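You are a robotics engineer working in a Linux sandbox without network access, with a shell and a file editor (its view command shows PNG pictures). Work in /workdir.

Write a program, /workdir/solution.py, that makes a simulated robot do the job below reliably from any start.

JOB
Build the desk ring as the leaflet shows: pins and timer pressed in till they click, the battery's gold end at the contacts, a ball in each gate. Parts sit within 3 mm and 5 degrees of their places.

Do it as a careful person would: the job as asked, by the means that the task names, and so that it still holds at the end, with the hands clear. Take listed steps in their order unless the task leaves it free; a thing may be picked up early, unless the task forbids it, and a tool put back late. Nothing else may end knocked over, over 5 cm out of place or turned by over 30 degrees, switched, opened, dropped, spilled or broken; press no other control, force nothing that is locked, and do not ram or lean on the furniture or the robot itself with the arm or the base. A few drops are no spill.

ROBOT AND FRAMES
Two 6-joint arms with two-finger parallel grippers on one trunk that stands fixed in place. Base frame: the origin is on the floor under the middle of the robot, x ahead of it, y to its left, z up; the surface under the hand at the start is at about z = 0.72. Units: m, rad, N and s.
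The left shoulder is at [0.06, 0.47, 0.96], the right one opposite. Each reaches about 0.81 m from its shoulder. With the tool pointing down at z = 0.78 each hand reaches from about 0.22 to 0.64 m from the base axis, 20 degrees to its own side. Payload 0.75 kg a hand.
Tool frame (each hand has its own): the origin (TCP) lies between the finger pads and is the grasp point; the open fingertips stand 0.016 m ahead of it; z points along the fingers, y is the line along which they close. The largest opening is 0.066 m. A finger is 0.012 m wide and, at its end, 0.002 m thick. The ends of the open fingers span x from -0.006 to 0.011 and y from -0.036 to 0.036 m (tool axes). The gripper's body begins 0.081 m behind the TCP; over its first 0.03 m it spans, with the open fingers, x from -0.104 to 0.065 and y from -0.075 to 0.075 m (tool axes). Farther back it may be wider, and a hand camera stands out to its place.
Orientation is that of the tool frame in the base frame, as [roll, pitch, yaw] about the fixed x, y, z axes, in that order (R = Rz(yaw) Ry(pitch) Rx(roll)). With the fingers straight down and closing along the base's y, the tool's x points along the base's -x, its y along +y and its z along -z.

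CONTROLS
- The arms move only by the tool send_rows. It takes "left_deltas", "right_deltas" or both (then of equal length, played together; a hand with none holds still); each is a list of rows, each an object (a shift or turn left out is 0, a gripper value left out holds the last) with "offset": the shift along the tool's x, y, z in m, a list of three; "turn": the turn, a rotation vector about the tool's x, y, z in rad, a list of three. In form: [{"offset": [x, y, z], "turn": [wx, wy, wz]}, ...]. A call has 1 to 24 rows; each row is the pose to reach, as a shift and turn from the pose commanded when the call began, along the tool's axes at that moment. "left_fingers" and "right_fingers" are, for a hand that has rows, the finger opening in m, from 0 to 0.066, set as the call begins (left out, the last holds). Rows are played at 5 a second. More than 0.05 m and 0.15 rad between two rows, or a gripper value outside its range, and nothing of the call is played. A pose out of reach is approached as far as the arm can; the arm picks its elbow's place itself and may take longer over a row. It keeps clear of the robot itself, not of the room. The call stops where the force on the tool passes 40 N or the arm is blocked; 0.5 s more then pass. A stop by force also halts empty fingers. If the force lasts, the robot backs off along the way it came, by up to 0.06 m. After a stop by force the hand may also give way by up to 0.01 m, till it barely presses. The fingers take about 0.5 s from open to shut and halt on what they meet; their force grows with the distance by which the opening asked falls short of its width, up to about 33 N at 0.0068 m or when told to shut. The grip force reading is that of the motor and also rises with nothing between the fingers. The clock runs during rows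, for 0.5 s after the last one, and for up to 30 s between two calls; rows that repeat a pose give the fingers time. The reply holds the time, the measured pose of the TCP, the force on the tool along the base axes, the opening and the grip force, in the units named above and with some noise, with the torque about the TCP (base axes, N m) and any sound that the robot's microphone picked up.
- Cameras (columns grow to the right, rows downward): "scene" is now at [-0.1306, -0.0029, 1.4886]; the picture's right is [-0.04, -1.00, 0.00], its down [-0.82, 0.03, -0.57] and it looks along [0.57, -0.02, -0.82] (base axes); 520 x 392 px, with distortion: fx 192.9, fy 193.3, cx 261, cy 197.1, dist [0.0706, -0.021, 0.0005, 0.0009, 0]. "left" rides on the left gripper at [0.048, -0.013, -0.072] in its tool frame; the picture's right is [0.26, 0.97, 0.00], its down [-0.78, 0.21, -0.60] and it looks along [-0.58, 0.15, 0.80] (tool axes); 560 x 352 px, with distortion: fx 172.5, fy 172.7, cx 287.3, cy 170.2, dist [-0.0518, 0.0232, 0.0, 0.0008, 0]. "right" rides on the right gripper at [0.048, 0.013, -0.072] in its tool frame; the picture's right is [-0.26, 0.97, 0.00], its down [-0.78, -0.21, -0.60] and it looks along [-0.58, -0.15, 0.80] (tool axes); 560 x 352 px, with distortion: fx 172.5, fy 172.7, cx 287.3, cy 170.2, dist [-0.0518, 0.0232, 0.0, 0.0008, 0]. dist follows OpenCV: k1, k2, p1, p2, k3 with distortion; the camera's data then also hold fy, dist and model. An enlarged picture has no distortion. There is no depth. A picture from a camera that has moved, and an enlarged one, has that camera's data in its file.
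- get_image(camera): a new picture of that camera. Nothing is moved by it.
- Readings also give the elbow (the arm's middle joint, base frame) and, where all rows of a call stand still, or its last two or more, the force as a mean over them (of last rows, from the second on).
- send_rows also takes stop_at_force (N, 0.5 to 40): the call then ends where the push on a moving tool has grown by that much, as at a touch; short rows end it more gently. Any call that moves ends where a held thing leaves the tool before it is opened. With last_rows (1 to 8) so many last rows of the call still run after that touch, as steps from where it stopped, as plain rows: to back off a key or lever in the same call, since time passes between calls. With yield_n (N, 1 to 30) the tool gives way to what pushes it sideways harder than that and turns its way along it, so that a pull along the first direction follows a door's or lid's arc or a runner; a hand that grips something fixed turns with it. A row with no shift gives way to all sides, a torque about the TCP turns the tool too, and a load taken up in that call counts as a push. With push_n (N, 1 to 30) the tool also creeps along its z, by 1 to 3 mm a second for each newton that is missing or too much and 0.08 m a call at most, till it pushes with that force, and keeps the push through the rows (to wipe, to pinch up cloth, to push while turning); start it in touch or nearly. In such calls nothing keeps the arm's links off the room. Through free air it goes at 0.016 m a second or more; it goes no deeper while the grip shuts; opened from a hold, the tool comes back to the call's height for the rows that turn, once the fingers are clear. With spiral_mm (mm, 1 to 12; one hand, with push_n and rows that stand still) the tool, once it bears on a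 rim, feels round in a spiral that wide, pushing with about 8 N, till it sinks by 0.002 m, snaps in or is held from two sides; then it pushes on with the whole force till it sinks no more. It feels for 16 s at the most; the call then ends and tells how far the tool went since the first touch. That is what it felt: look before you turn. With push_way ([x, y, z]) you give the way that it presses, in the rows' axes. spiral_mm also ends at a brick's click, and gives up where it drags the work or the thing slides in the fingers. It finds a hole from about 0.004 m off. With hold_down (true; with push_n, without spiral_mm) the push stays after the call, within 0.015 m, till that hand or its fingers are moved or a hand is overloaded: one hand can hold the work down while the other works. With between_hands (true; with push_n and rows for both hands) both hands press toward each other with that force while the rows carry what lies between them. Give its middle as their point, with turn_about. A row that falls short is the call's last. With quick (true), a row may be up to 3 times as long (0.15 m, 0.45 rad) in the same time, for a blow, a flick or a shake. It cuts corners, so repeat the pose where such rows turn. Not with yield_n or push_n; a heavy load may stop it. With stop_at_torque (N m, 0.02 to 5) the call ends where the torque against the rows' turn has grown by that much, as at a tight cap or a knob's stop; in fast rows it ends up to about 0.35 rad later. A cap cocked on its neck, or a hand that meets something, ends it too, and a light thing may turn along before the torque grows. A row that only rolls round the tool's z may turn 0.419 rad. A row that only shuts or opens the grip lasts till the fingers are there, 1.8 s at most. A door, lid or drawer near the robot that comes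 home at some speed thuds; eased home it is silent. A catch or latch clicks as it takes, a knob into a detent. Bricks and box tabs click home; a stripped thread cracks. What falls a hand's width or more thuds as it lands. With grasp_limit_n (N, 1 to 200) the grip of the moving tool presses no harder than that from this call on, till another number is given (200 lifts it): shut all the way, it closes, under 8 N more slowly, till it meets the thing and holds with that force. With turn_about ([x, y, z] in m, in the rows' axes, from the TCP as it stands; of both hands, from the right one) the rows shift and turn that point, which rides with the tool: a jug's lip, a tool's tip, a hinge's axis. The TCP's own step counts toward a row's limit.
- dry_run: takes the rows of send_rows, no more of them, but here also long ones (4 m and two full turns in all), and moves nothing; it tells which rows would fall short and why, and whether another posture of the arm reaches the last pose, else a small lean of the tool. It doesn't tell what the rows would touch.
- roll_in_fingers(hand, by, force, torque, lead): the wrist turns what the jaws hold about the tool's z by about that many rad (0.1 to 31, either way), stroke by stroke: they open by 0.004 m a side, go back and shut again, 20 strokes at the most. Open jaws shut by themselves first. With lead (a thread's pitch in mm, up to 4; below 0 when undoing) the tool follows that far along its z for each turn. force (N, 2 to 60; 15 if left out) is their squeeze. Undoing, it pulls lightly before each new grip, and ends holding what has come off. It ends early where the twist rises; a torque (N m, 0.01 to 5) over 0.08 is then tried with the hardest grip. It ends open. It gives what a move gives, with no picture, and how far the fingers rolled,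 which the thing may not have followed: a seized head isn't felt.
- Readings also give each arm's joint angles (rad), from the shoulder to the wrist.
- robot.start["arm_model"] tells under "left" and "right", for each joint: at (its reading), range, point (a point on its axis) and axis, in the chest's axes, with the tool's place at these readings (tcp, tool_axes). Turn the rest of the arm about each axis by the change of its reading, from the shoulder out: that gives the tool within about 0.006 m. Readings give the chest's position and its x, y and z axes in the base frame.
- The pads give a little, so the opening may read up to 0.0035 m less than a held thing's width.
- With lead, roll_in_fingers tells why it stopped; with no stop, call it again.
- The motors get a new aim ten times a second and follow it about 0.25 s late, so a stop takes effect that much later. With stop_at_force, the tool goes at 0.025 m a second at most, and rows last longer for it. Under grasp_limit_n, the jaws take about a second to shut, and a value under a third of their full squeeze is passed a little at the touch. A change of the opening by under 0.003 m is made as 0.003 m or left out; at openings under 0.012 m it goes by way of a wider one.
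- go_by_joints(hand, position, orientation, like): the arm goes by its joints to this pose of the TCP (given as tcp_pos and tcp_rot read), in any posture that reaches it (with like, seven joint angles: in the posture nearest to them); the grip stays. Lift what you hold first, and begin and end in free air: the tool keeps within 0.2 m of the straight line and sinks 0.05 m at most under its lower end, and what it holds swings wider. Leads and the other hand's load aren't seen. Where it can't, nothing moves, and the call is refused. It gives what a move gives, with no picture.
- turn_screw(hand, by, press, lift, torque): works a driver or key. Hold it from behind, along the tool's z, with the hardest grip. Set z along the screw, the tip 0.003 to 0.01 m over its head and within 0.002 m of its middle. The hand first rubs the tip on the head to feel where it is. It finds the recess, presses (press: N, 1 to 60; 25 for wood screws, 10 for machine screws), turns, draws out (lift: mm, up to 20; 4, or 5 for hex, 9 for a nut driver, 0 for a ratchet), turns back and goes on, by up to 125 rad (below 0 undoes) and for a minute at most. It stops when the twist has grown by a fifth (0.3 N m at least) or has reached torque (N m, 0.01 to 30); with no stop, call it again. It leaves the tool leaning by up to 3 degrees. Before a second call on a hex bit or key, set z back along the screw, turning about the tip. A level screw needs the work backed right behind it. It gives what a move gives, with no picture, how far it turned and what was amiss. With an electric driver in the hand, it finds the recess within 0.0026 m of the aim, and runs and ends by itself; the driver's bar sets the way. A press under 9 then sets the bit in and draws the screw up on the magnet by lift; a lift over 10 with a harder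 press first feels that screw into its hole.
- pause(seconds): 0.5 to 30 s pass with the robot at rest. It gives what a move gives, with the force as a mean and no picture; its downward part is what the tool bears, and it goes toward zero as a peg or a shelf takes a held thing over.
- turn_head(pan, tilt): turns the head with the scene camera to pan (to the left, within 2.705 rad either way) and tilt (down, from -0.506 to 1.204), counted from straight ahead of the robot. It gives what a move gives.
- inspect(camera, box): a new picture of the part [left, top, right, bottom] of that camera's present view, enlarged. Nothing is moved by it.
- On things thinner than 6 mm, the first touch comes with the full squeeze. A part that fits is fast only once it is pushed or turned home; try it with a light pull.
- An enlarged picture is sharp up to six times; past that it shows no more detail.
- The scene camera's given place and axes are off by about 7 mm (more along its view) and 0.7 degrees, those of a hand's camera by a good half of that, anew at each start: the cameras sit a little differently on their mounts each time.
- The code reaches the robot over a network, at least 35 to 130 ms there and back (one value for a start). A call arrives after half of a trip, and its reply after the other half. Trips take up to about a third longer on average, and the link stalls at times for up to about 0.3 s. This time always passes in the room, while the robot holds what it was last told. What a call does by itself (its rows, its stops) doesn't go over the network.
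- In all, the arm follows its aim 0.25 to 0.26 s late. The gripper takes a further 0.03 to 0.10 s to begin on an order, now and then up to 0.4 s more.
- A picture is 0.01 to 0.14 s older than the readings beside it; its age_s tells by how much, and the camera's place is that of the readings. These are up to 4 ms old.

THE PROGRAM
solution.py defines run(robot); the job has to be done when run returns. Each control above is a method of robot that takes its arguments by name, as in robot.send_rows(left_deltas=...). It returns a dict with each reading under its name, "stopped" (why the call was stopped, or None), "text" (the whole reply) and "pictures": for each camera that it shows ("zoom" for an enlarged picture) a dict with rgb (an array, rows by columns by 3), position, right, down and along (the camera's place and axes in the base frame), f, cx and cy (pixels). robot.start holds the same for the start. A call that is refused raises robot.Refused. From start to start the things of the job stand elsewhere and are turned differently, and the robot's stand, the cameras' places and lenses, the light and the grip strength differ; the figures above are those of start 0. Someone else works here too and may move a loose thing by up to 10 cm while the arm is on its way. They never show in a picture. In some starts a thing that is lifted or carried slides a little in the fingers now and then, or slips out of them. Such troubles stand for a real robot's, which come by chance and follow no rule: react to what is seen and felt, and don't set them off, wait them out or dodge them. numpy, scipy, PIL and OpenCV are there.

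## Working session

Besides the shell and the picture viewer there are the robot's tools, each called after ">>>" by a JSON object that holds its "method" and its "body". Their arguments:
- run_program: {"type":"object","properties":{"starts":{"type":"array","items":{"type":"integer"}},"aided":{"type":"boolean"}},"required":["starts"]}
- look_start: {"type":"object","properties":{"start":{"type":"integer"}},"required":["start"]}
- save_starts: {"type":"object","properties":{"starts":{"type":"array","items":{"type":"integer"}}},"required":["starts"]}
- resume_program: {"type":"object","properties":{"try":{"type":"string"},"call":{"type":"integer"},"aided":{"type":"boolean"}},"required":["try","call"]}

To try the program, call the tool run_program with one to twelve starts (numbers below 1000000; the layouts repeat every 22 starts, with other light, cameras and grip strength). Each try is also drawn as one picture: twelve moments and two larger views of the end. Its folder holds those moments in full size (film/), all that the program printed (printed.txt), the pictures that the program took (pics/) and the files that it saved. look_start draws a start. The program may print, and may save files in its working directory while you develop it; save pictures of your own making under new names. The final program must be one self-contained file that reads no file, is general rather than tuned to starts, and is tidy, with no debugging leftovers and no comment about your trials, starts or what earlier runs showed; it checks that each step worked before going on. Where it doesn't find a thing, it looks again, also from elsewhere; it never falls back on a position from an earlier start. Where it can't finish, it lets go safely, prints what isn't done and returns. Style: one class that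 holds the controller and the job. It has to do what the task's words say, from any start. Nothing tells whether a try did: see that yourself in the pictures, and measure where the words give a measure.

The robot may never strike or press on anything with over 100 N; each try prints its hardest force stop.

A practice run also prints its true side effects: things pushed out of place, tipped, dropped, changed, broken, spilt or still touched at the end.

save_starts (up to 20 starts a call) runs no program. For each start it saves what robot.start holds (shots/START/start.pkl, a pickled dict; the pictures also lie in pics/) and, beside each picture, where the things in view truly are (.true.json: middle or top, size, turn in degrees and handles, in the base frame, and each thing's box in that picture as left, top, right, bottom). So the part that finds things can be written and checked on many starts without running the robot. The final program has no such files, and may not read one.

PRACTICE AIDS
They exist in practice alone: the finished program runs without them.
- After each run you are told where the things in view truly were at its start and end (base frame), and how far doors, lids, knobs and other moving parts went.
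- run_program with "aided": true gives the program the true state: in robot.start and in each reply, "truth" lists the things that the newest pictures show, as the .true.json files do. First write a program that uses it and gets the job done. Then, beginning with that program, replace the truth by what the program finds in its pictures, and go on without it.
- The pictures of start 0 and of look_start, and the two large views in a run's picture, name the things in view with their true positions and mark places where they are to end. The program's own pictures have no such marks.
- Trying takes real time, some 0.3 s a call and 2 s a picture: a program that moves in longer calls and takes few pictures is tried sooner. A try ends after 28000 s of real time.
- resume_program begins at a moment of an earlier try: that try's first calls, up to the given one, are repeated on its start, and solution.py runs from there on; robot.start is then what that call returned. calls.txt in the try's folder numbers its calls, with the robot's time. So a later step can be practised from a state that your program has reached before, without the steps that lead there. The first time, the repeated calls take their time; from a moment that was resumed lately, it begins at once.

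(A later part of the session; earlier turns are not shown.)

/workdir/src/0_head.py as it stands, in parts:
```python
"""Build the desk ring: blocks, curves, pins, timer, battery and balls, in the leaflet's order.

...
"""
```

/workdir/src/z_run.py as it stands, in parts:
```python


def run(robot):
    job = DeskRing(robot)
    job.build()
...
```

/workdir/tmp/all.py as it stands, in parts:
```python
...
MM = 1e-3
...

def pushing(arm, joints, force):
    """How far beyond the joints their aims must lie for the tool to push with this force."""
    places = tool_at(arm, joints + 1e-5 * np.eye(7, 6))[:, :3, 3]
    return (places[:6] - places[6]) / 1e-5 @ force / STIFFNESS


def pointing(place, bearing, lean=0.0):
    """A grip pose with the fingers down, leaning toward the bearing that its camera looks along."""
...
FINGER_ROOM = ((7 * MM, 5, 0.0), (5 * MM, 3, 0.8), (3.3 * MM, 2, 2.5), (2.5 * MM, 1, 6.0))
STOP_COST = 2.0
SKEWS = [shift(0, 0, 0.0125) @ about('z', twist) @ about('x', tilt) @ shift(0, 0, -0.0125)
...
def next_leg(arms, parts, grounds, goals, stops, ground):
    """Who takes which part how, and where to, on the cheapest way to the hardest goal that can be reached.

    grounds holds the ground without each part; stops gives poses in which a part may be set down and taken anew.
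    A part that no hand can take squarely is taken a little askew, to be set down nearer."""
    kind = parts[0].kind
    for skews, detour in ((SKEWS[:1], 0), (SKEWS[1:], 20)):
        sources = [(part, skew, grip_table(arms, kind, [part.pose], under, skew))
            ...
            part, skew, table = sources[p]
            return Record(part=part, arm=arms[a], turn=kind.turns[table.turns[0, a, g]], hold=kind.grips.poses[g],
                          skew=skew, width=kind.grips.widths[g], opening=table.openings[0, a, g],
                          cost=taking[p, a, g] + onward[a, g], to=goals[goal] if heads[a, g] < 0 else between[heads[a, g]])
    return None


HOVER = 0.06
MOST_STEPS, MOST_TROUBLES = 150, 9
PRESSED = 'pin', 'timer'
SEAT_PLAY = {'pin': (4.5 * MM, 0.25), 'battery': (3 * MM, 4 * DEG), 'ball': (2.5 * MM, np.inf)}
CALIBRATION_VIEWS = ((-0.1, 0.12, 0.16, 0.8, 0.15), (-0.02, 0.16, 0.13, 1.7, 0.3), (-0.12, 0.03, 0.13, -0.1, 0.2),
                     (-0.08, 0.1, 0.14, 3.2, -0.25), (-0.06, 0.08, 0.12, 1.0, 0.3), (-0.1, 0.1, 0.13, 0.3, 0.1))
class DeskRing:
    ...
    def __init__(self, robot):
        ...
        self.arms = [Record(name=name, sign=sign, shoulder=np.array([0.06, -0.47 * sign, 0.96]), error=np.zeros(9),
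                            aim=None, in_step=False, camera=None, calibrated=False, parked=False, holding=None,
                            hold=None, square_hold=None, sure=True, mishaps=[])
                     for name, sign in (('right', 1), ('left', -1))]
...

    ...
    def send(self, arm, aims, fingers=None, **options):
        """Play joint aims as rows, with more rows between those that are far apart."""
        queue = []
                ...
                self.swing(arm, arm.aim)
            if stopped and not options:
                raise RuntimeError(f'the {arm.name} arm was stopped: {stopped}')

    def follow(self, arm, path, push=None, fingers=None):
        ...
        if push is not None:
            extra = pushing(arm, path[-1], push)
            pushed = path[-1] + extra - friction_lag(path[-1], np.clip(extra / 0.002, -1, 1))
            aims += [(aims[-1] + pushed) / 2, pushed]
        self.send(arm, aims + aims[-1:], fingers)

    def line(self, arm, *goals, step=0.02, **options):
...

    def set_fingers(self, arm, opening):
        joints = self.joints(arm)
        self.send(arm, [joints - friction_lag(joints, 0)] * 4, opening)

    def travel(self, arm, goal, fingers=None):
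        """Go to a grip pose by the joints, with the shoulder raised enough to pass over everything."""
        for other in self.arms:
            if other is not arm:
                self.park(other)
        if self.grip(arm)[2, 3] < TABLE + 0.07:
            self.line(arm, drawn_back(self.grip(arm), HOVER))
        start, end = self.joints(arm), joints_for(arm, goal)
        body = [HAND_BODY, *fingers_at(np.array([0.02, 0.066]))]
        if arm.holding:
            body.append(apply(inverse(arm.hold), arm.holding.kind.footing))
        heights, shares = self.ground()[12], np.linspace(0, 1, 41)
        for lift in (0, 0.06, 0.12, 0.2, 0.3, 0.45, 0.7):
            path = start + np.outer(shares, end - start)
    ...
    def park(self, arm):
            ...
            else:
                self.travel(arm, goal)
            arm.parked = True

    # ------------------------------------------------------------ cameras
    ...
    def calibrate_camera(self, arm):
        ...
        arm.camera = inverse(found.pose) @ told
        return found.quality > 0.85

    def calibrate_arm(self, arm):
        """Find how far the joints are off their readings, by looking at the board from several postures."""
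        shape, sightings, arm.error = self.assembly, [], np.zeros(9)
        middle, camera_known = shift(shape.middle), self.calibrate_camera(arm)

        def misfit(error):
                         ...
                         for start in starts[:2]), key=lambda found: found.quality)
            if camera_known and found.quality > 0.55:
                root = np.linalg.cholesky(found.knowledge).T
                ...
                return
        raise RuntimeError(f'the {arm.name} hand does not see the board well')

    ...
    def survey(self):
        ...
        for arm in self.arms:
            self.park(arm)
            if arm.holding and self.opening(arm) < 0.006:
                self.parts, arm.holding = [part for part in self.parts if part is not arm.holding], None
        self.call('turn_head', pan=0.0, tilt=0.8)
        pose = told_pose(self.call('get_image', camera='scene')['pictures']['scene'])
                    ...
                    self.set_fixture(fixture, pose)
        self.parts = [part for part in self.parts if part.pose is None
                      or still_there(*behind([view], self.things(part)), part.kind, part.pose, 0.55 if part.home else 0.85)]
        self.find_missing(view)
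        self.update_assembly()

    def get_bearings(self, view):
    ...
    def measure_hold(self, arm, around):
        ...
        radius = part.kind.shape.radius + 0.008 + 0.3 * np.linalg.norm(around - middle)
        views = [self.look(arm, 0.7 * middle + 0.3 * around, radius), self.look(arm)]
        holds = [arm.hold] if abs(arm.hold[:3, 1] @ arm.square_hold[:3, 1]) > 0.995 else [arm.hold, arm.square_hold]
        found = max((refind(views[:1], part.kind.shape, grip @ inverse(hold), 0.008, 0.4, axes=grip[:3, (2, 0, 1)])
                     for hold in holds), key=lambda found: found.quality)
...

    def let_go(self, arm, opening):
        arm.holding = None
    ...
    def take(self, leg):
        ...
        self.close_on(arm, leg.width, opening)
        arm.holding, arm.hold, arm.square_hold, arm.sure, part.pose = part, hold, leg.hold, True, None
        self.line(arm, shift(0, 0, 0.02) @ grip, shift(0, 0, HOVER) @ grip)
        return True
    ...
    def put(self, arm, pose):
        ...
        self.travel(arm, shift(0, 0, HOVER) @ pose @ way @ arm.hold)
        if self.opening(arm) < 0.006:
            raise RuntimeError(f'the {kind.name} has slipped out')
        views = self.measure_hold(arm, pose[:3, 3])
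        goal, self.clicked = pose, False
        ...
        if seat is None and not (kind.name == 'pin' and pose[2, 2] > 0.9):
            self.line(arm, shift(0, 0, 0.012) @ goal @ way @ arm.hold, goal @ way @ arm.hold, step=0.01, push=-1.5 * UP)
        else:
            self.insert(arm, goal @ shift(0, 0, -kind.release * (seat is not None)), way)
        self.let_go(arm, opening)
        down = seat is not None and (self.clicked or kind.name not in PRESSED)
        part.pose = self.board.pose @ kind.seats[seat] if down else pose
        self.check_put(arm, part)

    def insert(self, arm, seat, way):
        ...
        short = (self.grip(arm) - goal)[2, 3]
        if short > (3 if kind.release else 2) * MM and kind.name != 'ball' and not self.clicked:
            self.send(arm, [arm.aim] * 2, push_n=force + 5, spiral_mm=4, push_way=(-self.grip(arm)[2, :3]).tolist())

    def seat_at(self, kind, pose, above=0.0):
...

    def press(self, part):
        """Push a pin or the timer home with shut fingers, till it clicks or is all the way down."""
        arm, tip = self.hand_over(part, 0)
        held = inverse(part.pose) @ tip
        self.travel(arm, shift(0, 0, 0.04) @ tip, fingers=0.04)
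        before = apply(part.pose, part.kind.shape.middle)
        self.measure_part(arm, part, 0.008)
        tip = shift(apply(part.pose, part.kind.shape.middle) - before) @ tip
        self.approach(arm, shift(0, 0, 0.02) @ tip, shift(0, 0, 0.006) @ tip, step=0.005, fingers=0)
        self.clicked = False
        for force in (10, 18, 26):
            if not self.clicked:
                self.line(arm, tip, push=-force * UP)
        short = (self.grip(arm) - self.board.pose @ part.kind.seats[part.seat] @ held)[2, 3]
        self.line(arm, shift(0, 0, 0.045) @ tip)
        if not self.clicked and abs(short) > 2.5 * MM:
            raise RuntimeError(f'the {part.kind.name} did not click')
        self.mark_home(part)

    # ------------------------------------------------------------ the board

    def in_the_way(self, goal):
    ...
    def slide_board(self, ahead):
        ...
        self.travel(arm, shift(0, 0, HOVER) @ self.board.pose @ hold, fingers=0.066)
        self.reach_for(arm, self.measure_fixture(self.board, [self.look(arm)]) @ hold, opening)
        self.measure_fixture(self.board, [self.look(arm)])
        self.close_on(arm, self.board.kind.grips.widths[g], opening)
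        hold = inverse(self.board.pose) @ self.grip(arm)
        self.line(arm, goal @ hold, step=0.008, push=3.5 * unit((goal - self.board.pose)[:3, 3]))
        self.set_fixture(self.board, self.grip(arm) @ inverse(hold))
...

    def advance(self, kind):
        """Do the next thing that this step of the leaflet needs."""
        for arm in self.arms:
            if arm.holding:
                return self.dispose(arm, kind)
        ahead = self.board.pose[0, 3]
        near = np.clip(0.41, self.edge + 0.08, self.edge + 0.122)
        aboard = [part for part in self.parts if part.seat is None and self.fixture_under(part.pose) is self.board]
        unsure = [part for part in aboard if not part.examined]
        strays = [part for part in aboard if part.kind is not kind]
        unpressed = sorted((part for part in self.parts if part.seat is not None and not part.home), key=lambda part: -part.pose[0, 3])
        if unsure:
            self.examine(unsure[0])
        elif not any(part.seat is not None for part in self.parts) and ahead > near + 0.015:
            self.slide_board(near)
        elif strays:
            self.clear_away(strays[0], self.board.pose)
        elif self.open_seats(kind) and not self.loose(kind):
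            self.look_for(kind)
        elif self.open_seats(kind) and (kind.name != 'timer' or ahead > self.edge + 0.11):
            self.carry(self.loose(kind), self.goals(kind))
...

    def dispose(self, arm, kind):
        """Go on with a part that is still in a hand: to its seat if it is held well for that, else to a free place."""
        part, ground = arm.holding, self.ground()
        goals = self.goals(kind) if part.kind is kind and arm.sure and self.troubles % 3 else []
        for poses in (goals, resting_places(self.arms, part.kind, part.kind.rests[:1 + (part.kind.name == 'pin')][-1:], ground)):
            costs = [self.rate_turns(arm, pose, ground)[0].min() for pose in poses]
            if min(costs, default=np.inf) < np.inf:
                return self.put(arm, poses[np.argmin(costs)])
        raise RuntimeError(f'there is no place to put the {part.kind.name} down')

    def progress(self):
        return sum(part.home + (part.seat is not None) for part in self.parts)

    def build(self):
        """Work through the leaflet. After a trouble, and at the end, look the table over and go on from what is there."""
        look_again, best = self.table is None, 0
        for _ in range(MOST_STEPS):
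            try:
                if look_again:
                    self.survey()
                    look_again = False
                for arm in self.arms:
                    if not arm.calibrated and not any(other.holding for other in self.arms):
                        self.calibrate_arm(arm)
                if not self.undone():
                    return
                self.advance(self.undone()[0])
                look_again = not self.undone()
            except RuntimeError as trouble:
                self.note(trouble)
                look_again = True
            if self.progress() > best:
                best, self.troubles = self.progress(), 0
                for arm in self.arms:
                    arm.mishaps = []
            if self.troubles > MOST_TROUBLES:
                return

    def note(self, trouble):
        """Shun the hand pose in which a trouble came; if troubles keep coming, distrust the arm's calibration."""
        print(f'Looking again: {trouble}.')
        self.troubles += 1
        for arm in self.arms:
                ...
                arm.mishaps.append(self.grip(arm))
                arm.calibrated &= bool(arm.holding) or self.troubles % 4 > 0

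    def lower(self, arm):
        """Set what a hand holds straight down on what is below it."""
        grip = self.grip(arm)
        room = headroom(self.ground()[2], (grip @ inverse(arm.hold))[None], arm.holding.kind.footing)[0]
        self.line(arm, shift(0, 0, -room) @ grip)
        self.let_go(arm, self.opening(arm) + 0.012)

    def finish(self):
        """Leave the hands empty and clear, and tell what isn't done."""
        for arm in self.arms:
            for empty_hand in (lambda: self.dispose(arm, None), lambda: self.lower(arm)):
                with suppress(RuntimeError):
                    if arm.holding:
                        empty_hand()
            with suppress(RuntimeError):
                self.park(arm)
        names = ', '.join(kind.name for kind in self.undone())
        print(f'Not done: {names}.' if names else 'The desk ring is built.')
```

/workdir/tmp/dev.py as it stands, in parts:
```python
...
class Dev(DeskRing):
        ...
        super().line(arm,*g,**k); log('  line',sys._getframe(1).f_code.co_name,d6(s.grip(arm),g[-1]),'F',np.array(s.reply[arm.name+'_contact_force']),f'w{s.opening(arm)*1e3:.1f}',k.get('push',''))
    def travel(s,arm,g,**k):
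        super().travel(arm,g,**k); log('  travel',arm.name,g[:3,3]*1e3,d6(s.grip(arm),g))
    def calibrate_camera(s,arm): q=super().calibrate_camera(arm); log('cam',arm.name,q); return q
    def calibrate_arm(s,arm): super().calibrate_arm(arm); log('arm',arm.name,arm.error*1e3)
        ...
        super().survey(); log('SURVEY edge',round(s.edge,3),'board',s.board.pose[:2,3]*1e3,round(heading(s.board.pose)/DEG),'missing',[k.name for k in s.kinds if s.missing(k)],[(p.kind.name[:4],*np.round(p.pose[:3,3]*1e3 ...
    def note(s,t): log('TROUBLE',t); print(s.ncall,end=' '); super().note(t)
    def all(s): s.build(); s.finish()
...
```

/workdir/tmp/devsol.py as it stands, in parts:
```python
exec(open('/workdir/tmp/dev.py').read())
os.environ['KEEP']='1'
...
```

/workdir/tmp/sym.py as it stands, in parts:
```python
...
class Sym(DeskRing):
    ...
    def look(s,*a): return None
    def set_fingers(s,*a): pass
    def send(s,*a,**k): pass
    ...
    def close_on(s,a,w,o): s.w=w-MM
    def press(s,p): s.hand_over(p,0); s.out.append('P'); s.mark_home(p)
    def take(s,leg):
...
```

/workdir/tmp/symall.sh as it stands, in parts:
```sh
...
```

```bash
cd /workdir; for d in runs/02[0-4]*; do echo -n "$d: "; grep -m1 SURVEY $d/log.txt 2>/dev/null | cut -c1-60 | tr '\n' ' '; grep -m1 -A2 "line slide_board" $d/log.txt 2>/dev/null | grep -v let_go | cut -c1-110 | tr '\n' ' '; echo; done; ls tmp/*.py | tr '\n' ' '
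```

```text
runs/020_start5: [462 47s] SURVEY edge 0.291 board [404.6 -41.5] -91 missing  
runs/021_start22: [13 31s] SURVEY edge 0.3 board [518.5 -45.8] -88 missing []  [49 35s]   line slide_board [ 3.2 -2.3 -0. ][-0.1 -0.2 -0.3] F [ 7.2  2.8 -0.8] w35.3 [-3.5 -0.   0. ] [52 35s]   fit#2 fixture board q0.80 n450 [-0.5  0.1  0.5][ 0.1  0.2 -0.2] 
runs/021_start23: [13 35s] SURVEY edge 0.347 board [558.8 110.4] -83 missing [ 
runs/021_start24: [13 32s] SURVEY edge 0.335 board [561.4 116.2] -84 missing [ [92 63s]   line slide_board [-0.7  1.7 -1.6][ 0.1  0.  -0.2] F [ 5.5 -3.4  0.1] w35.3 [-3.5  0.   0. ] [95 63s]   fit#11 fixture board q0.73 n450 [ 0.3  0.2 -1.1][ 0.  -0.3  0.3] 
runs/021_start25: [13 36s] SURVEY edge 0.296 board [476.9  62. ] -89 missing [ [43 40s]   line slide_board [ 4.   2.5 -0.2][-0.  -0.3  0.6] F [ 7.8 -1.5 -0.1] w35.2 [-3.5  0.   0. ] [46 40s]   fit#2 fixture board q0.77 n450 [-0.7  0.   0.1][-0.1  0.2  0.1] 
runs/021_start26: [13 30s] SURVEY edge 0.255 board [460.1 116.4] -88 missing [ [43 34s]   line slide_board [ 1.2  1.5 -0.4][ 0.1 -0.2  0.3] F [ 5.7 -0.9 -0.4] w35.3 [-3.4  0.6  0. ] [46 34s]   fit#2 fixture board q0.82 n450 [ 0.  -0.  -0.2][-0.   0.1  0.1] 
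runs/022_start25: [13 32s] SURVEY edge 0.295 board [476.7  62. ] -89 missing [ 
runs/022_start36: [13 34s] SURVEY edge 0.243 board [455.5   3.3] -88 missing [ 
runs/024_start22: [13 34s] SURVEY edge 0.299 board [518.6 -45.8] -88 missing [ [45 38s]   line slide_board [ 6.6 -4.5 -0.2][-0.2 -0.2 -0.6] F [ 7.9 -0.9  5.7] w35.3 [-3.5 -0.   0. ] [48 38s]   fit#3 fixture board q0.80 n450 [0.4 0.1 0.4][0.1 0.2 0.2] 
runs/024_start23: [13 40s] SURVEY edge 0.347 board [558.7 110.4] -83 missing [ [45 43s]   line slide_board [ 3.1  3.  -2.1][0.3 0.2 0.6] F [ 9.  -3.3  5.5] w35.5 [-3.5 -0.   0. ] [48 43s]   fit#3 fixture board q0.77 n450 [ 0.7 -0.6 -1.7][-0.1 -0.4  0.3] 
runs/024_start24: [13 36s] SURVEY edge 0.335 board [561.3 116.2] -84 missing [ [73 50s]   line slide_board [ 2.8  3.1 -1.6][0.  0.1 0.2] F [7.1 1.4 6. ] w35.3 [-3.5  0.   0. ] [76 50s]   fit#14 fixture board q0.75 n450 [ 0.6 -0.8 -1.1][ 0.1 -0.3  0.5] 
runs/024_start31: [13 36s] SURVEY edge 0.345 board [559.9   1.3] -92 missing [ [58 42s]   line slide_board [ 6.1  4.6 -1.8][-0.1 -0.2  0.4] F [7.2 1.5 7.7] w35.3 [-3.5  0.   0. ] [61 42s]   fit#7 fixture board q0.78 n450 [ 1.  -0.3 -0.4][-0.2 -0.4  0.6] 
runs/024_start33: [13 36s] SURVEY edge 0.337 board [528.5  96.2] -88 missing [ [44 40s]   line slide_board [ 3.3  1.7 -1.3][-0.  -0.1  0.1] F [ 9.9 -2.6  7.1] w35.4 [-3.5  0.5  0. ] [47 40s]   fit#3 fixture board q0.77 n450 [-0.8 -0.1 -1. ][-0.2 -0.2 -0. ] 
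tmp/all.py tmp/an18.py tmp/an21.py tmp/dev.py tmp/devsol.py tmp/e1.py tmp/e2.py tmp/e3.py tmp/e4.py tmp/e5.py tmp/e6.py tmp/ed.py tmp/exp_011.py tmp/exp_common.py tmp/f1.py tmp/f10.py tmp/f11.py tmp/f2.py tmp/f3.py tmp/f4.py tmp/f5.py tmp/f6.py tmp/f7.py tmp/f8.py tmp/f9.py tmp/fitpin.py tmp/lay.py tmp/lay2.py tmp/mk_over.py tmp/models0.py tmp/sum.py tmp/sym.py tmp/t.py tmp/t2.py tmp/t_find.py tmp/t_mem.py tmp/t_plan.py tmp/vt_old.py tmp/why.py 
```

```bash
cd /workdir; rm -rf src_bak3; cp -r src src_bak3; cat > tmp/f12.py <<'E'
from tmp.ed import *
setdef('f','pushing','''
def pushing(arm, joints, force):
    """The aim with which the tool, held up at these joints, pushes with this force."""
    places = tool_at(arm, joints + 1e-5 * np.eye(7, 6))[:, :3, 3]
    extra = (places[:6] - places[6]) / 1e-5 @ force / STIFFNESS
    return joints + extra - friction_lag(joints, np.clip(extra / 0.002, -1, 1))
''')
rep('h','MOST_STEPS, MOST_TROUBLES = 150, 9','MOST_STEPS, MOST_TROUBLES = 40, 11',
 '''aim=None, in_step=False, camera=None, calibrated=False, parked=False, holding=None,
                            hold=None, square_hold=None, sure=True, mishaps=[])''',
 '''aim=None, in_step=False, camera=None, camera_known=False, calibrated=False, parked=False,
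                            holding=None, hold=None, square_hold=None, sure=True, origin=None, tries=0, mishaps=[])''',
 '''with more rows between those that are far apart."""''','''with more rows between those that are far apart. Tells why it was stopped."""''',
 '''            if stopped and not options:
                raise RuntimeError(f'the {arm.name} arm was stopped: {stopped}')
''','''            if stopped:
                return stopped
        return None
''',
 '''            extra = pushing(arm, path[-1], push)
            pushed = path[-1] + extra - friction_lag(path[-1], np.clip(extra / 0.002, -1, 1))
''','''            pushed = pushing(arm, path[-1], push)
''',
 '''        self.send(arm, aims + aims[-1:], fingers)
''','''        stopped = self.send(arm, aims + aims[-1:], fingers)
        if stopped and push is None:
            raise RuntimeError(f'the {arm.name} arm was {stopped}')
''',
 '''        return found.quality > 0.85
''','''        arm.camera_known = found.quality > 0.85
''',
 '''        shape, sightings, arm.error = self.assembly, [], np.zeros(9)
        middle, camera_known = shift(shape.middle), self.calibrate_camera(arm)
''','''        shape, middle, sightings = self.assembly, shift(self.assembly.middle), []
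        if arm.camera is None:
            self.calibrate_camera(arm)
''',
 '''            self.travel(arm, goal)
            camera_known = camera_known or self.calibrate_camera(arm)
''','''            self.travel(arm, goal, fingers=0.066)
            if not arm.camera_known:
                self.calibrate_camera(arm)
''',
 'if camera_known and found.quality > 0.55','if arm.camera_known and found.quality > 0.55',
 '''        raise RuntimeError(f'the {arm.name} hand does not see the board well')''','''        arm.error = np.zeros(9)
        raise RuntimeError(f'the {arm.name} hand does not see the board well')''')
setdef('h','set_fingers','''
    def set_fingers(self, arm, opening):
        """Open or shut the fingers with the arm at ease; a stop halts them, so they are told once more."""
        for _ in range(2):
            joints = self.joints(arm)
            if not self.send(arm, [joints - friction_lag(joints, 0)] * 4, opening):
                return

    def bear_down(self, arm, goal):
        """Push straight down toward a grip pose, harder and harder, till there is a click or the hand slides off."""
        for force in range(4, 33, 4):
            off = (self.grip(arm) - goal)[:3, 3]
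            if self.clicked or self.reply[arm.name + '_contact_force'][2] > 32 or np.linalg.norm(off[:2]) > SLID_OFF:
                return
            if self.send(arm, [pushing(arm, joints_for(arm, shift(0, 0, off[2] / 2) @ goal), -force * UP)] * 3):
                return
''')
rep('h','HOVER = 0.06\n','HOVER, SLID_OFF = 0.06, 6 * MM\n')

rep('i','''            self.park(arm)
            if arm.holding and self.opening(arm) < 0.006:
                self.parts, arm.holding = [part for part in self.parts if part is not arm.holding], None
''','''            self.park(arm)
''',
 '''        self.parts = [part for part in self.parts if part.pose is None
                      or still_there(*behind([view], self.things(part)), part.kind, part.pose, 0.55 if part.home else 0.85)]
        self.find_missing(view)
''','''        self.parts = [part for part in self.parts
                      if still_there(*behind([view], self.things(part)), part.kind, part.pose, 0.55 if part.home else 0.85)]
        if self.troubles % 4 < 3:
            self.find_missing(view)
''',
 '''        views = [self.look(arm, 0.7 * middle + 0.3 * around, radius), self.look(arm)]
''','''        views = [self.look(arm, 0.7 * middle + 0.3 * around, radius), self.look(arm)]
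        close = behind(views[:1], self.things(self.leaflet))
''','refind(views[:1], part.kind.shape, grip @ inverse(hold)','refind(close, part.kind.shape, grip @ inverse(hold)',
 '''        arm.holding, arm.hold, arm.square_hold, arm.sure, part.pose = part, hold, leg.hold, True, None
''','''        arm.holding, arm.hold, arm.square_hold, arm.sure = part, hold, leg.hold, True
        arm.origin, arm.tries, part.pose = part.pose, 0, None
''',
 '''        if self.opening(arm) < 0.006:
            raise RuntimeError(f'the {kind.name} has slipped out')
''','''        self.check_grasp(arm)
''',
 '''            self.line(arm, shift(0, 0, 0.012) @ goal @ way @ arm.hold, goal @ way @ arm.hold, step=0.01, push=-1.5 * UP)
        else:
            self.insert(arm, goal @ shift(0, 0, -kind.release * (seat is not None)), way)
        self.let_go(arm, opening)
        down = seat is not None and (self.clicked or kind.name not in PRESSED)
        part.pose = self.board.pose @ kind.seats[seat] if down else pose
        self.check_put(arm, part)
''','''            self.approach(arm, shift(0, 0, 0.012) @ goal @ way @ arm.hold, step=0.01)
            self.line(arm, goal @ way @ arm.hold, step=0.006, push=-1.5 * UP)
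        else:
            self.insert(arm, goal @ shift(0, 0, -kind.release * (seat is not None)), way)
        if seat is not None and (self.clicked or kind.name not in PRESSED):
            pose = self.board.pose @ kind.seats[seat]
        elif seat is not None and kind.name == 'pin':
            pose = self.pin_in_hole(arm, pose)
        part.pose, part.examined = pose, False
        self.let_go(arm, opening)
        self.check_put(arm, part)
''',
 '''        if short > (3 if kind.release else 2) * MM and kind.name != 'ball' and not self.clicked:
            self.send(arm, [arm.aim] * 2, push_n=force + 5, spiral_mm=4, push_way=(-self.grip(arm)[2, :3]).tolist())
''','''        if short > (3 if kind.name == 'battery' else 2) * MM and kind.name != 'ball' and not self.clicked:
            self.send(arm, [arm.aim] * 2, push_n=force + 5, spiral_mm=4, push_way=(-self.grip(arm)[2, :3]).tolist())

    def pin_in_hole(self, arm, pose):
        """Before a pin is let go, see that it stands in its hole; gives its pose."""
        board = self.measure_fixture(self.board, self.measure_hold(arm, pose[:3, 3]))
        seen = self.board.pose @ inverse(board) @ self.grip(arm) @ inverse(arm.hold)
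        if self.seat_at(arm.holding.kind, seen, 0.009) is None:
            raise RuntimeError('the pin has not found its hole')
        return seen
''',
 '''    def let_go(self, arm, opening):''','''    def check_grasp(self, arm):
        part = arm.holding
        if self.opening(arm) < 0.008:
            self.parts, arm.holding = [other for other in self.parts if other is not part], None
            raise RuntimeError(f'the {part.kind.name} has slipped out')

    def let_go(self, arm, opening):''',
 '''        self.measure_fixture(self.board, [self.look(arm)])

    # ------------------------------------------------------------ the job''','''        self.measure_fixture(self.board, [self.look(arm)])
        if self.board.pose[0, 3] > ahead + 0.015:
            raise RuntimeError('the board has not come all the way')

    # ------------------------------------------------------------ the job''')
setdef('i','press','''
    def press(self, part):
        """Push a pin or the timer home with shut fingers, till it clicks or is all the way down."""
        arm, tip = self.hand_over(part, 0)
        self.travel(arm, shift(0, 0, 0.04) @ tip, fingers=0.04)
        before = apply(part.pose, part.kind.shape.middle)
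        board = self.measure_fixture(self.board, self.measure_part(arm, part, 0.008))
        seen = apply(part.pose, part.kind.shape.middle)
        tip = shift(seen - before) @ tip
        goal = shift(0, 0, min(apply(board @ part.kind.seats[part.seat], part.kind.shape.middle)[2] - seen[2], 0)) @ tip
        self.approach(arm, shift(0, 0, 0.02) @ tip, shift(0, 0, 0.006) @ tip, step=0.005, fingers=0)
        self.clicked = False
        self.line(arm, tip, step=0.003, push=-2 * UP)
        self.bear_down(arm, goal)
        off = (self.grip(arm) - goal)[:3, 3]
        if self.clicked or off[2] < 1.5 * MM and np.linalg.norm(off[:2]) < SLID_OFF:
            self.mark_home(part)
        self.line(arm, shift(0, 0, 0.045) @ tip)
        if not part.home:
            raise RuntimeError(f'the {part.kind.name} did not click')
''')
setdef('i','advance','''
    def advance(self, kind):
        """Do the next thing that this step of the leaflet needs."""
        near = np.clip(0.41, self.edge + 0.106, self.edge + 0.122)
        aboard = [part for part in self.parts if part.seat is None and self.fixture_under(part.pose) is self.board]
        unsure = [part for part in aboard if not part.examined]
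        strays = [part for part in aboard if part.kind is not kind]
        if unsure:
            self.examine(unsure[0])
        elif self.board.pose[0, 3] > near + 0.015 and self.troubles % 4 < 3:
            self.slide_board(near)
        elif strays:
            self.clear_away(strays[0], self.board.pose)
        elif self.open_seats(kind) and not self.loose(kind):
            self.look_for(kind)
        elif self.open_seats(kind):
            self.carry(self.loose(kind), self.goals(kind))
        else:
            self.press(next(part for part in self.parts if part.kind is kind and part.seat is not None and not part.home))
''')
setdef('i','dispose','''
    def dispose(self, arm, kind):
        """Go on with a part that is still in a hand: to its seat again, else back to where it lay or to a free place."""
        part, ground = arm.holding, self.ground()
        arm.tries += 1
        self.set_fingers(arm, 0)
        self.check_grasp(arm)
        rests = part.kind.rests[1:2] if part.kind.name == 'pin' else part.kind.rests[:1]
        for poses in (self.goals(kind) if part.kind is kind and arm.sure and arm.tries < 3 else [],
                      [arm.origin] * (arm.tries < 4), resting_places(self.arms, part.kind, rests, ground)):
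            costs = [self.rate_turns(arm, pose, ground)[0].min() for pose in poses]
            if min(costs, default=np.inf) < np.inf and arm.tries < 6:
                return self.put(arm, poses[np.argmin(costs)])
        return self.lower(arm)
''')
setdef('i','build','''
    def build(self):
        """Work through the leaflet. After a trouble, and at the end, look the table over and go on from what is there."""
        look_again, best, steps = self.table is None, 0, 0
        while steps < MOST_STEPS and self.troubles < MOST_TROUBLES:
            steps += 1
            try:
                full = [arm for arm in self.arms if arm.holding]
                raw = [arm for arm in self.arms if not arm.calibrated]
                if full:
                    self.dispose(full[0], self.undone()[0])
                elif look_again:
                    self.survey()
                    look_again = False
                elif not self.undone():
                    return
                elif raw:
                    self.calibrate_arm(raw[0])
                else:
                    self.advance(self.undone()[0])
                    look_again = not self.undone()
            except TROUBLES as trouble:
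                self.note(trouble)
                look_again = True
            if self.progress() > best:
                best, steps, self.troubles = self.progress(), 0, 0
                for arm in self.arms:
                    arm.mishaps = []
''')
rep('i','''                arm.calibrated &= bool(arm.holding) or self.troubles % 4 > 0''','''                arm.calibrated &= self.troubles % 5 > 0''')
setdef('i','lower','''
    def lower(self, arm):
        """Set what a hand holds straight down on what is below it."""
        part, grip = arm.holding, self.grip(arm)
        room = headroom(self.ground()[2], (grip @ inverse(arm.hold))[None], part.kind.footing)[0]
        self.line(arm, shift(0, 0, -room) @ grip, push=-UP)
        part.pose, part.examined = self.grip(arm) @ inverse(arm.hold), False
        self.let_go(arm, self.opening(arm) + 0.012)
''')
setdef('i','finish','''
    def finish(self):
        """Leave the hands empty and clear, and tell what isn't done."""
        for arm in self.arms:
            for _ in range(6):
                with suppress(*TROUBLES):
                    if arm.holding:
                        self.dispose(arm, None)
        for arm in self.arms:
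            with suppress(*TROUBLES):
                self.park(arm)
        names = ', '.join(kind.name for kind in self.undone())
        print(f'Not done: {names}.' if names else 'The desk ring is built.')
''')
rep('h',"PRESSED = 'pin', 'timer'\n","PRESSED = 'pin', 'timer'\nTROUBLES = RuntimeError, ValueError, IndexError, cv2.error\n")
E
python tmp/f12.py; python - <<'E'
from tmp.ed import *
rep('/workdir/tmp/dev.py',"def calibrate_camera(s,arm): q=super().calibrate_camera(arm); log('cam',arm.name,q); return q","def calibrate_camera(s,arm): super().calibrate_camera(arm); log('cam',arm.name,arm.camera_known)",
"def note(s,t): log('TROUBLE',t);","def note(s,t): log('TROUBLE',t,'' if isinstance(t,RuntimeError) else traceback.format_exc());",
"    def travel(s,arm,g,**k):","""    def send(s,arm,*a,**k):
        r=super().send(arm,*a,**k); f=sys._getframe(1)
        if f.f_code.co_name=='bear_down': log('  bear',f.f_locals['force'],d6(s.grip(arm),f.f_locals['goal']),'F',np.array(s.reply[arm.name+'_contact_force']))
        return r
    def pin_in_hole(s,arm,pose):
        old=s.seat_at; s.seat_at=lambda k,X,a:(s.report(Record(kind=k,pose=X,seat='held')),old(k,X,a))[1]
        try: return super().pin_in_hole(arm,pose)
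        finally: del s.seat_at
    def travel(s,arm,g,**k):""")
rep('/workdir/tmp/sym.py',"    def press(s,p):","    def pin_in_hole(s,a,pose): return pose\n    def press(s,p):")
E
python -m pyflakes <(cat src/0_head.py src/[a-y]_*.py src/z_run.py); time bash tmp/symall.sh 0
```

```text
22 OK  31s B coiR1 coiR1 gatR1 gatR1 greL4 greR2 greL7 greL1 greL2 pinR3 pinR0 pinR0 pinR8 pinR6x pinR7 P P P P timR0 P batL2 balR3 balR8
23 OK  56s B coiR5 coiL1 coiR6 coiL0 gatR1 gatR8 gatL5 greL5 greL4 greL0 greL0 pinR5 pinR11 pinR9 pinR10 pinL9 pinR10 pinL8 P P P P timR7 timL3 P batL1 balR4 balL4
24 OK  56s B batL0 B pinL0 B coiR7 coiL1 coiR6 coiL0 gatR2 gatR4 gatL0 greL4 greL5 greL0 greL0 pinR5 pinR7 pinL9 pinL7 pinR10 pinL7 P P P P timR6 timL4 P batL1 balR4 balL3
25 OK  55s B coiR4 coiL1 coiR3 gatR0 gatR5 gatL0 greL7 greL5 greL0 greL0 greL0 pinR3 pinR9 pinL7 pinR11 pinL9 pinR11 pinL9x pinL10 P P P P timR2 P batL1 balR3 balR14 balL3
26 OK  54s B coiR3 coiL1 coiR5 coiL0 gatR1 gatR2 gatL0 greL0 greL2 greL0 greL0 pinR3 pinL3 pinR10 pinL9 pinR10 pinL8 P P P P timR2 timL1 P batL1 balR5 balL3 balR4
27 OK  13s B coiR1 coiR3 gatR2 gatL0 gatR0 greL0 greL7 greR4 greL1 greL1 pinR5 pinR1 pinR0 pinR0 P P P P timR2 P batL1 balR4 balR3
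28 OK  25s B coiR1 coiR1 gatR2 gatR0 greL0 greL8 greR3 greL1 greL2 pinR4 pinR0 pinR0 pinR8 pinR6 P P P P timR3 P batL3 balR4 balR3
29 OK  39s B batL0 B coiR1 coiR1 gatR3 gatL1 gatR0 greL0 greL8 greL5 greL0 greL0 pinR1 pinR7 pinR11 pinR7 pinR12 pinR5 P P P P timR0 P batL1 balR5 balR3
30 OK  51s B coiR0 coiR2 gatR1 gatR0 greL1 greL5 greR1 greL3 greR1 greL0 pinR9 pinR9 pinL6 pinR10 pinR8 pinR12 pinR7 P P P P timR0 P batL3 batR1 balR3 balR3
31 OK  49s B batL0 B coiR5 coiR8 gatR1 gatR3 gatL0 greL25 greR13x greL20 greR8 greL10S greL0 greL1 greL1 pinR9 pinR10 pinR11 pinL9 pinR11 pinR7 P P P P timR1 P batL1 balR3 balR7 balL3
32 OK  34s B coiR4 coiR2 gatR2 gatL0 gatR5 greL0 greL17S greR7 greL1 greL1 pinR8 pinR8 pinR1 pinR9 pinR7 P P P P timR1 P batL1 balR6 balL3 balR3
33 OK  61s B coiR5 coiL1 coiR12S coiL0 gatR2 gatR6 gatL4 greL4 greL4 greL0 greL1 pinR4 pinR6 pinL4 pinR9 pinL7 pinR12 pinL6 P P P P timR5 timL3 P batL1 balR5 balL3 balR5
34 OK  44s B coiR0 coiR0 gatR1 gatR0 greL1 greL4 greR1 greL2 greR0 greL0 pinR1 pinR8 pinR9 pinR7 pinR11 pinR8 P P P P timR0 P batL3 batR1 balR3 balR4
35 OK  32s B coiR1 coiR0 gatR0 gatR1 greL0 greL3 greR1 greL1 greL3 greR1 pinR1 pinR1 pinR8 pinR12 pinR8 P P P P timR1 P batL2 balR3 balR3
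36 FAIL 41s B coiR1 coiR5 gatR2 gatL0 gatR0 greL5 greL0 greL0 greL0 pinR2 pinR1 pinR9 pinL7 pinR19S pinR5 P P P P timR3 timR0 P batL1 balR5 balR6x E <no hand can get a ball to its plac>
37 OK  28s B coiR1 coiR2 gatR2 gatL0 gatR0 greL0 greL7 greR5 greL0 greL3 pinR1 pinR3 pinR4 pinR0 P P P P timR0 P batL1 balR5 balR3
38 OK  39s B coiR4 coiR0 gatR0 gatR3 gatL0 greL8 greR6 greL1 greL0 greL3 greL0 pinR1 pinR3 pinR5 pinR11 pinL8 P P P P timR3 P batL1 balR3 balR6 balL3
39 OK  46s B coiR3 coiR9 gatR3 gatL0 gatR4 greR8 greL11S greL0 greL2 greL3 pinR6 pinR1 pinR9 pinR7 pinR13 pinR7 P P P P timR0 P batL2 balR5 balR4
40 OK  27s B coiR0 coiR2 coiL0 gatR1 gatR1 greL0 greL0 greL7 greL0 pinR1 pinR1 pinR0 pinR9 pinR7 P P P P timR0 P batL2 balR5 balR3
41 OK  46s B coiR5 coiR4 gatR3 gatL0 gatR0 greL24 greR10x greR19x greL32 greL30 greL32 greL32 greR13 greL0 greL1 greL1 pinR3 pinR9 pinR9 pinR11 pinL10 P P P P timR2 P batL1 balR3 balR7 balL3
python3.13: No module named pyflakes

real	7m17.197s
user	12m54.840s
sys	0m48.763s
```

```bash
cd /workdir; cat tmp/why.py; python tmp/why.py 36
```

```text
from tmp.sym import *
ims=[]
for n in map(int,sys.argv[1:]):
    s=Sym(n).restore(); kind=s.undone()[0]; im=topdown(s); print(n,kind.name,'board',s.board.pose[:2,3],round(heading(s.board.pose)/DEG))
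    for p in s.loose(kind):
        g=s.ground(p); T=grip_table(s.arms,kind,[p.pose],g); G=(p.pose@kind.turns[:,None]@kind.grips.poses).reshape(-1,4,4); G=G[(G[:,2,2]<-.5)&(abs(G[:,2,1])<.6)]
        c=apply(p.pose,kind.shape.middle)
        for a,t in zip(s.arms,T.costs[0]):
            d=c-a.shoulder; J=joints_for(a,G); L=np.minimum(leeway(J),leeway(joints_for(a,shift(0,0,.06)@G))); k=L.argmax()
            print('  ',a.name,c,'r %.3f'%np.hypot(*d[:2]),'yaw-bearing %.0f'%(wrap(heading(p.pose)-np.arctan2(d[1],d[0]))/DEG),'cost %.1f'%t.min(),'n reach',(L>0).sum(),'best leeway %.2f'%L[k],J[k].round(2))
        x,y=(850-1-cells(c)[0]),(1350-1-cells(c)[1]); cv2.circle(im,(int(y),int(x)),50,(255,255,255),1)
    print('   goals',[(X[:2,3].round(2).tolist(),t.min(1).round(1).tolist()) for X,t in zip(s.goals(kind),grip_table(s.arms,kind,s.goals(kind),s.ground()).costs)])
    ims.append(cv2.resize(im,None,fx=.55,fy=.55,interpolation=cv2.INTER_AREA))
sheet(ims,2,labels=sys.argv[1:])
36 ball board [0.3642 0.0106] -90
   right [ 0.2834 -0.2101  0.728 ] r 0.343 yaw-bearing -52 cost inf n reach 316 best leeway 0.62 [ 0.93  0.59  1.92 -0.11  0.86  1.3 ]
   left [ 0.2834 -0.2101  0.728 ] r 0.716 yaw-bearing 69 cost inf n reach 8 best leeway 0.04 [ 1.21  1.17  0.88  0.34  0.34 -0.47]
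   goals [([0.36, -0.09], [3.0, 4.7])]
```

View /workdir/tmp/m.png

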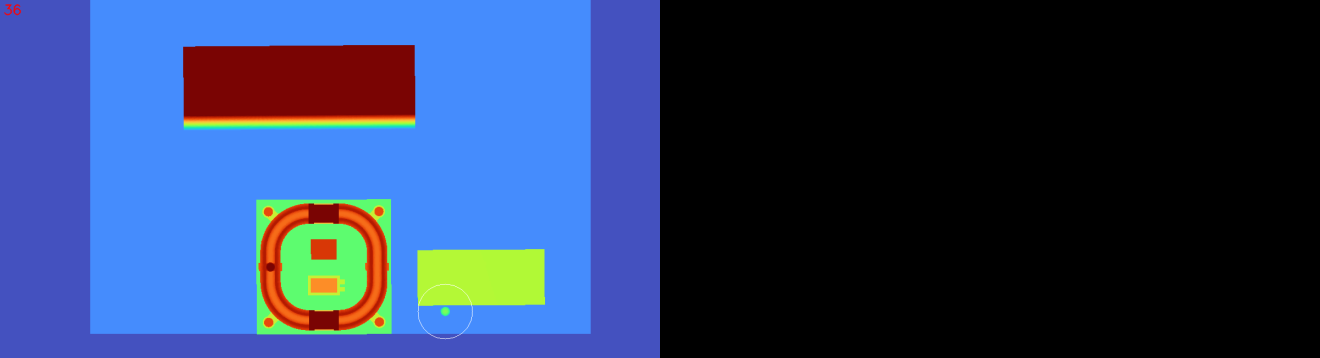

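```bash
cd /workdir; ls runs/021_start26 runs/021_start26/film | head -40; python - <<'E'
import cv2,glob
f=sorted(glob.glob('/workdir/runs/021_start26/film/*'))
ims=[cv2.imread(x) for x in (f[0],f[-1])]
print([i.shape for i in ims])
import numpy as np
h=min(i.shape[0] for i in ims)
cv2.imwrite('/workdir/tmp/m.png',np.hstack([cv2.resize(i,(int(i.shape[1]*500/i.shape[0]),500)) for i in ims]))
E
```

```text
runs/021_start26:
all.py
calls.txt
film
film.png
fits
log.txt
pics
printed.txt
solution.py
state

runs/021_start26/film:
00_0s.png
01_55s.png
02_95s.png
03_139s.png
04_204s.png
05_285s.png
06_360s.png
07_480s.png
08_677s.png
09_838s.png
10_949s.png
11_1030s.png
[(400, 640, 3), (400, 640, 3)]
```

View /workdir/tmp/m.png

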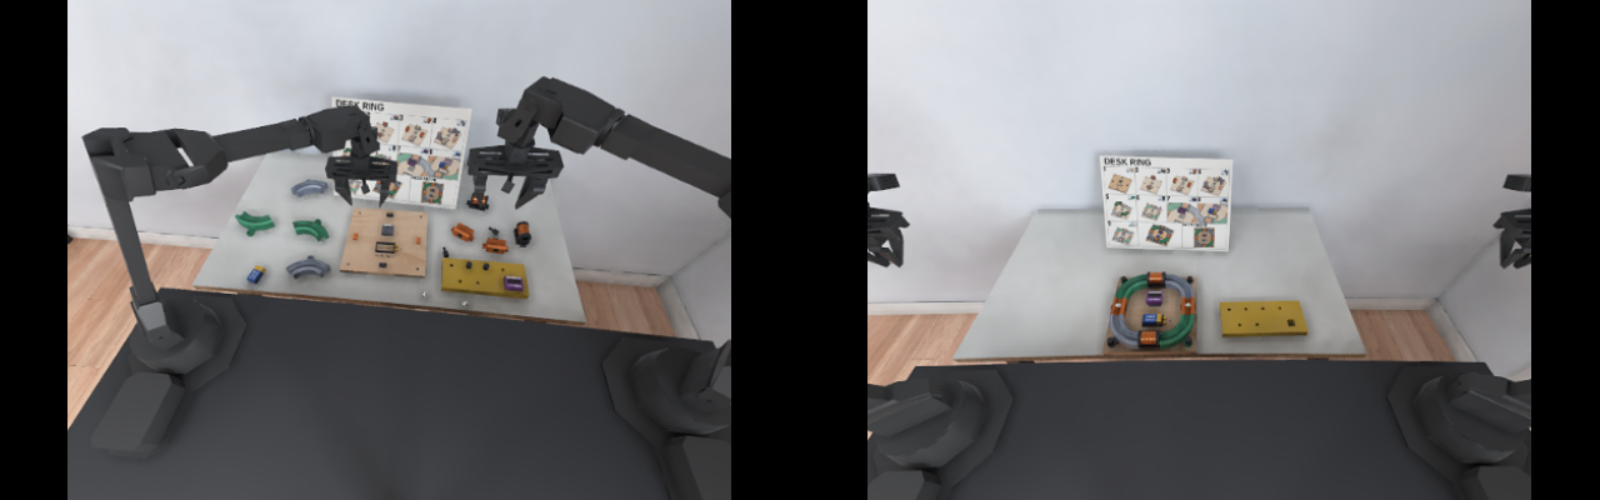

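```bash
cd /workdir; python - <<'E'
from tmp.ed import *
rep('g','''    """Who takes which part how, and where to, on the cheapest way to the hardest goal that can be reached.
''','''    """Who takes which part how, and where to, on the cheapest way to the hardest goal that is fairly within reach.
''','''    kind = parts[0].kind
    for skews''','''    kind, legs = parts[0].kind, []
    for skews''','''            return Record(part=part, arm=arms[a], turn=kind.turns[table.turns[0, a, g]], hold=kind.grips.poses[g],
                          skew=skew, width=kind.grips.widths[g], opening=table.openings[0, a, g],
                          cost=taking[p, a, g] + onward[a, g], to=goals[goal] if heads[a, g] < 0 else between[heads[a, g]])
    return None''','''            legs.append(Record(part=part, arm=arms[a], turn=kind.turns[table.turns[0, a, g]], hold=kind.grips.poses[g],
                               skew=skew, width=kind.grips.widths[g], opening=table.openings[0, a, g],
                               cost=taking[p, a, g] + onward[a, g], to=goals[goal] if heads[a, g] < 0 else between[heads[a, g]]))
            if legs[-1].cost < FAIR_COST:
                break
    return min(legs, key=lambda leg: leg.cost, default=None)''','STOP_COST = 2.0','STOP_COST, FAIR_COST = 2.0, 15.0')
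E
bash tmp/symall.sh 0 31 32 36 39 41 33; bash tmp/symall.sh 1 31 32 36 39 41 33
```

```text
31 OK  53s B batL0 B coiR5 coiR8 gatR1 gatR3 gatL0 greL0 greL19S greR9 greL1 greL1 pinR9 pinR10 pinR11 pinL9 pinR11 pinR7 P P P P timR1 P batL1 balR8 balR7 balR8 balL3
32 OK  39s B coiR4 coiR2 gatR2 gatL0 gatR5 greL0 greL17S greR7 greL1 greL1 pinR8 pinR8 pinR1 pinR9 pinR7 P P P P timR1 P batL1 balR3 balR6 balL3
33 OK  65s B coiR5 coiL1 coiR12S coiL0 gatR2 gatR6 gatL4 greL4 greL4 greL0 greL1 pinR4 pinR6 pinL4 pinR9 pinL7 pinR12 pinL6 P P P P timR5 timL3 P batL1 balR5 balL3 balR4
36 OK  41s B coiR1 coiR5 gatR2 gatL0 gatR0 greL5 greL0 greL0 greL0 pinR2 pinR1 pinR9 pinL7 pinR19S pinR5 P P P P timR3 timR0 P batL1 balR5 balR5
39 OK  47s B coiR3 coiR9 gatR3 gatL0 gatR4 greR8 greL11S greL0 greL2 greL3 pinR6 pinR1 pinR9 pinR7 pinR13 pinR7 P P P P timR0 P batL2 balR5 balR4
41 OK  48s B coiR5 coiR4 gatR3 gatL0 gatR0 greL0 greL12 greR10x greR13x greL14 greL14 greR13 greL1 greL1 pinR3 pinR8 pinR9 pinR12 pinL9 P P P P timR1 P batL1 balR6 balR3 balR9 balL3
31 OK  53s B batL0 B coiR5 coiR8 gatR3 gatL0 gatR1 greL0 greL17 greR9 greL0 greL1 pinR2 pinR6 pinR10 pinL9 pinR13 pinR9 P P P P timR1 P batL1 balR3 balR6 balL3
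32 OK  39s B coiR5 coiR2 gatR3 gatL0 gatR6 greL0 greL20S greR9 greL1 greL1 pinR10 pinR10 pinR12 pinL10 pinR2 P P P P timR2 P batL1 balR5 balR4 balR6 balL3
33 OK  65s B coiR5 coiL1 coiR13xS coiR15S coiL0 gatR3 gatL0 gatR3 gatL0 greL4 greL4 greL0 greL1 pinR5 pinR7 pinL5 pinR9 pinL8 pinR12 pinL7 P P P P timR5 timL3 P batL1 balR5 balR5 balL3
36 OK  36s B coiR1 coiR5 gatR0 gatR2 gatL0 greL4 greL0 greL0 greL0 pinR2 pinR0 pinR6 pinR20S pinL7 P P P P timR3 timR0 P batL1 balR5 balR5
39 OK  54s B coiR4 coiR9 gatR3 gatL0 gatR5 greL0 greL16S greR8 greL1 greL2 pinR10 pinR13 pinR13 pinL10 pinR13 pinR7 P P P P timR1 P batL2 balR6 balL3 balR4
41 OK  39s B coiR5 coiR4 gatR3 gatL0 gatR0 greL0 greL10 greR8 greL1 greL1 pinR8 pinR8 pinR11 pinL9 pinR2 P P P P timR1 P batL1 balR6 balL3 balR3
```

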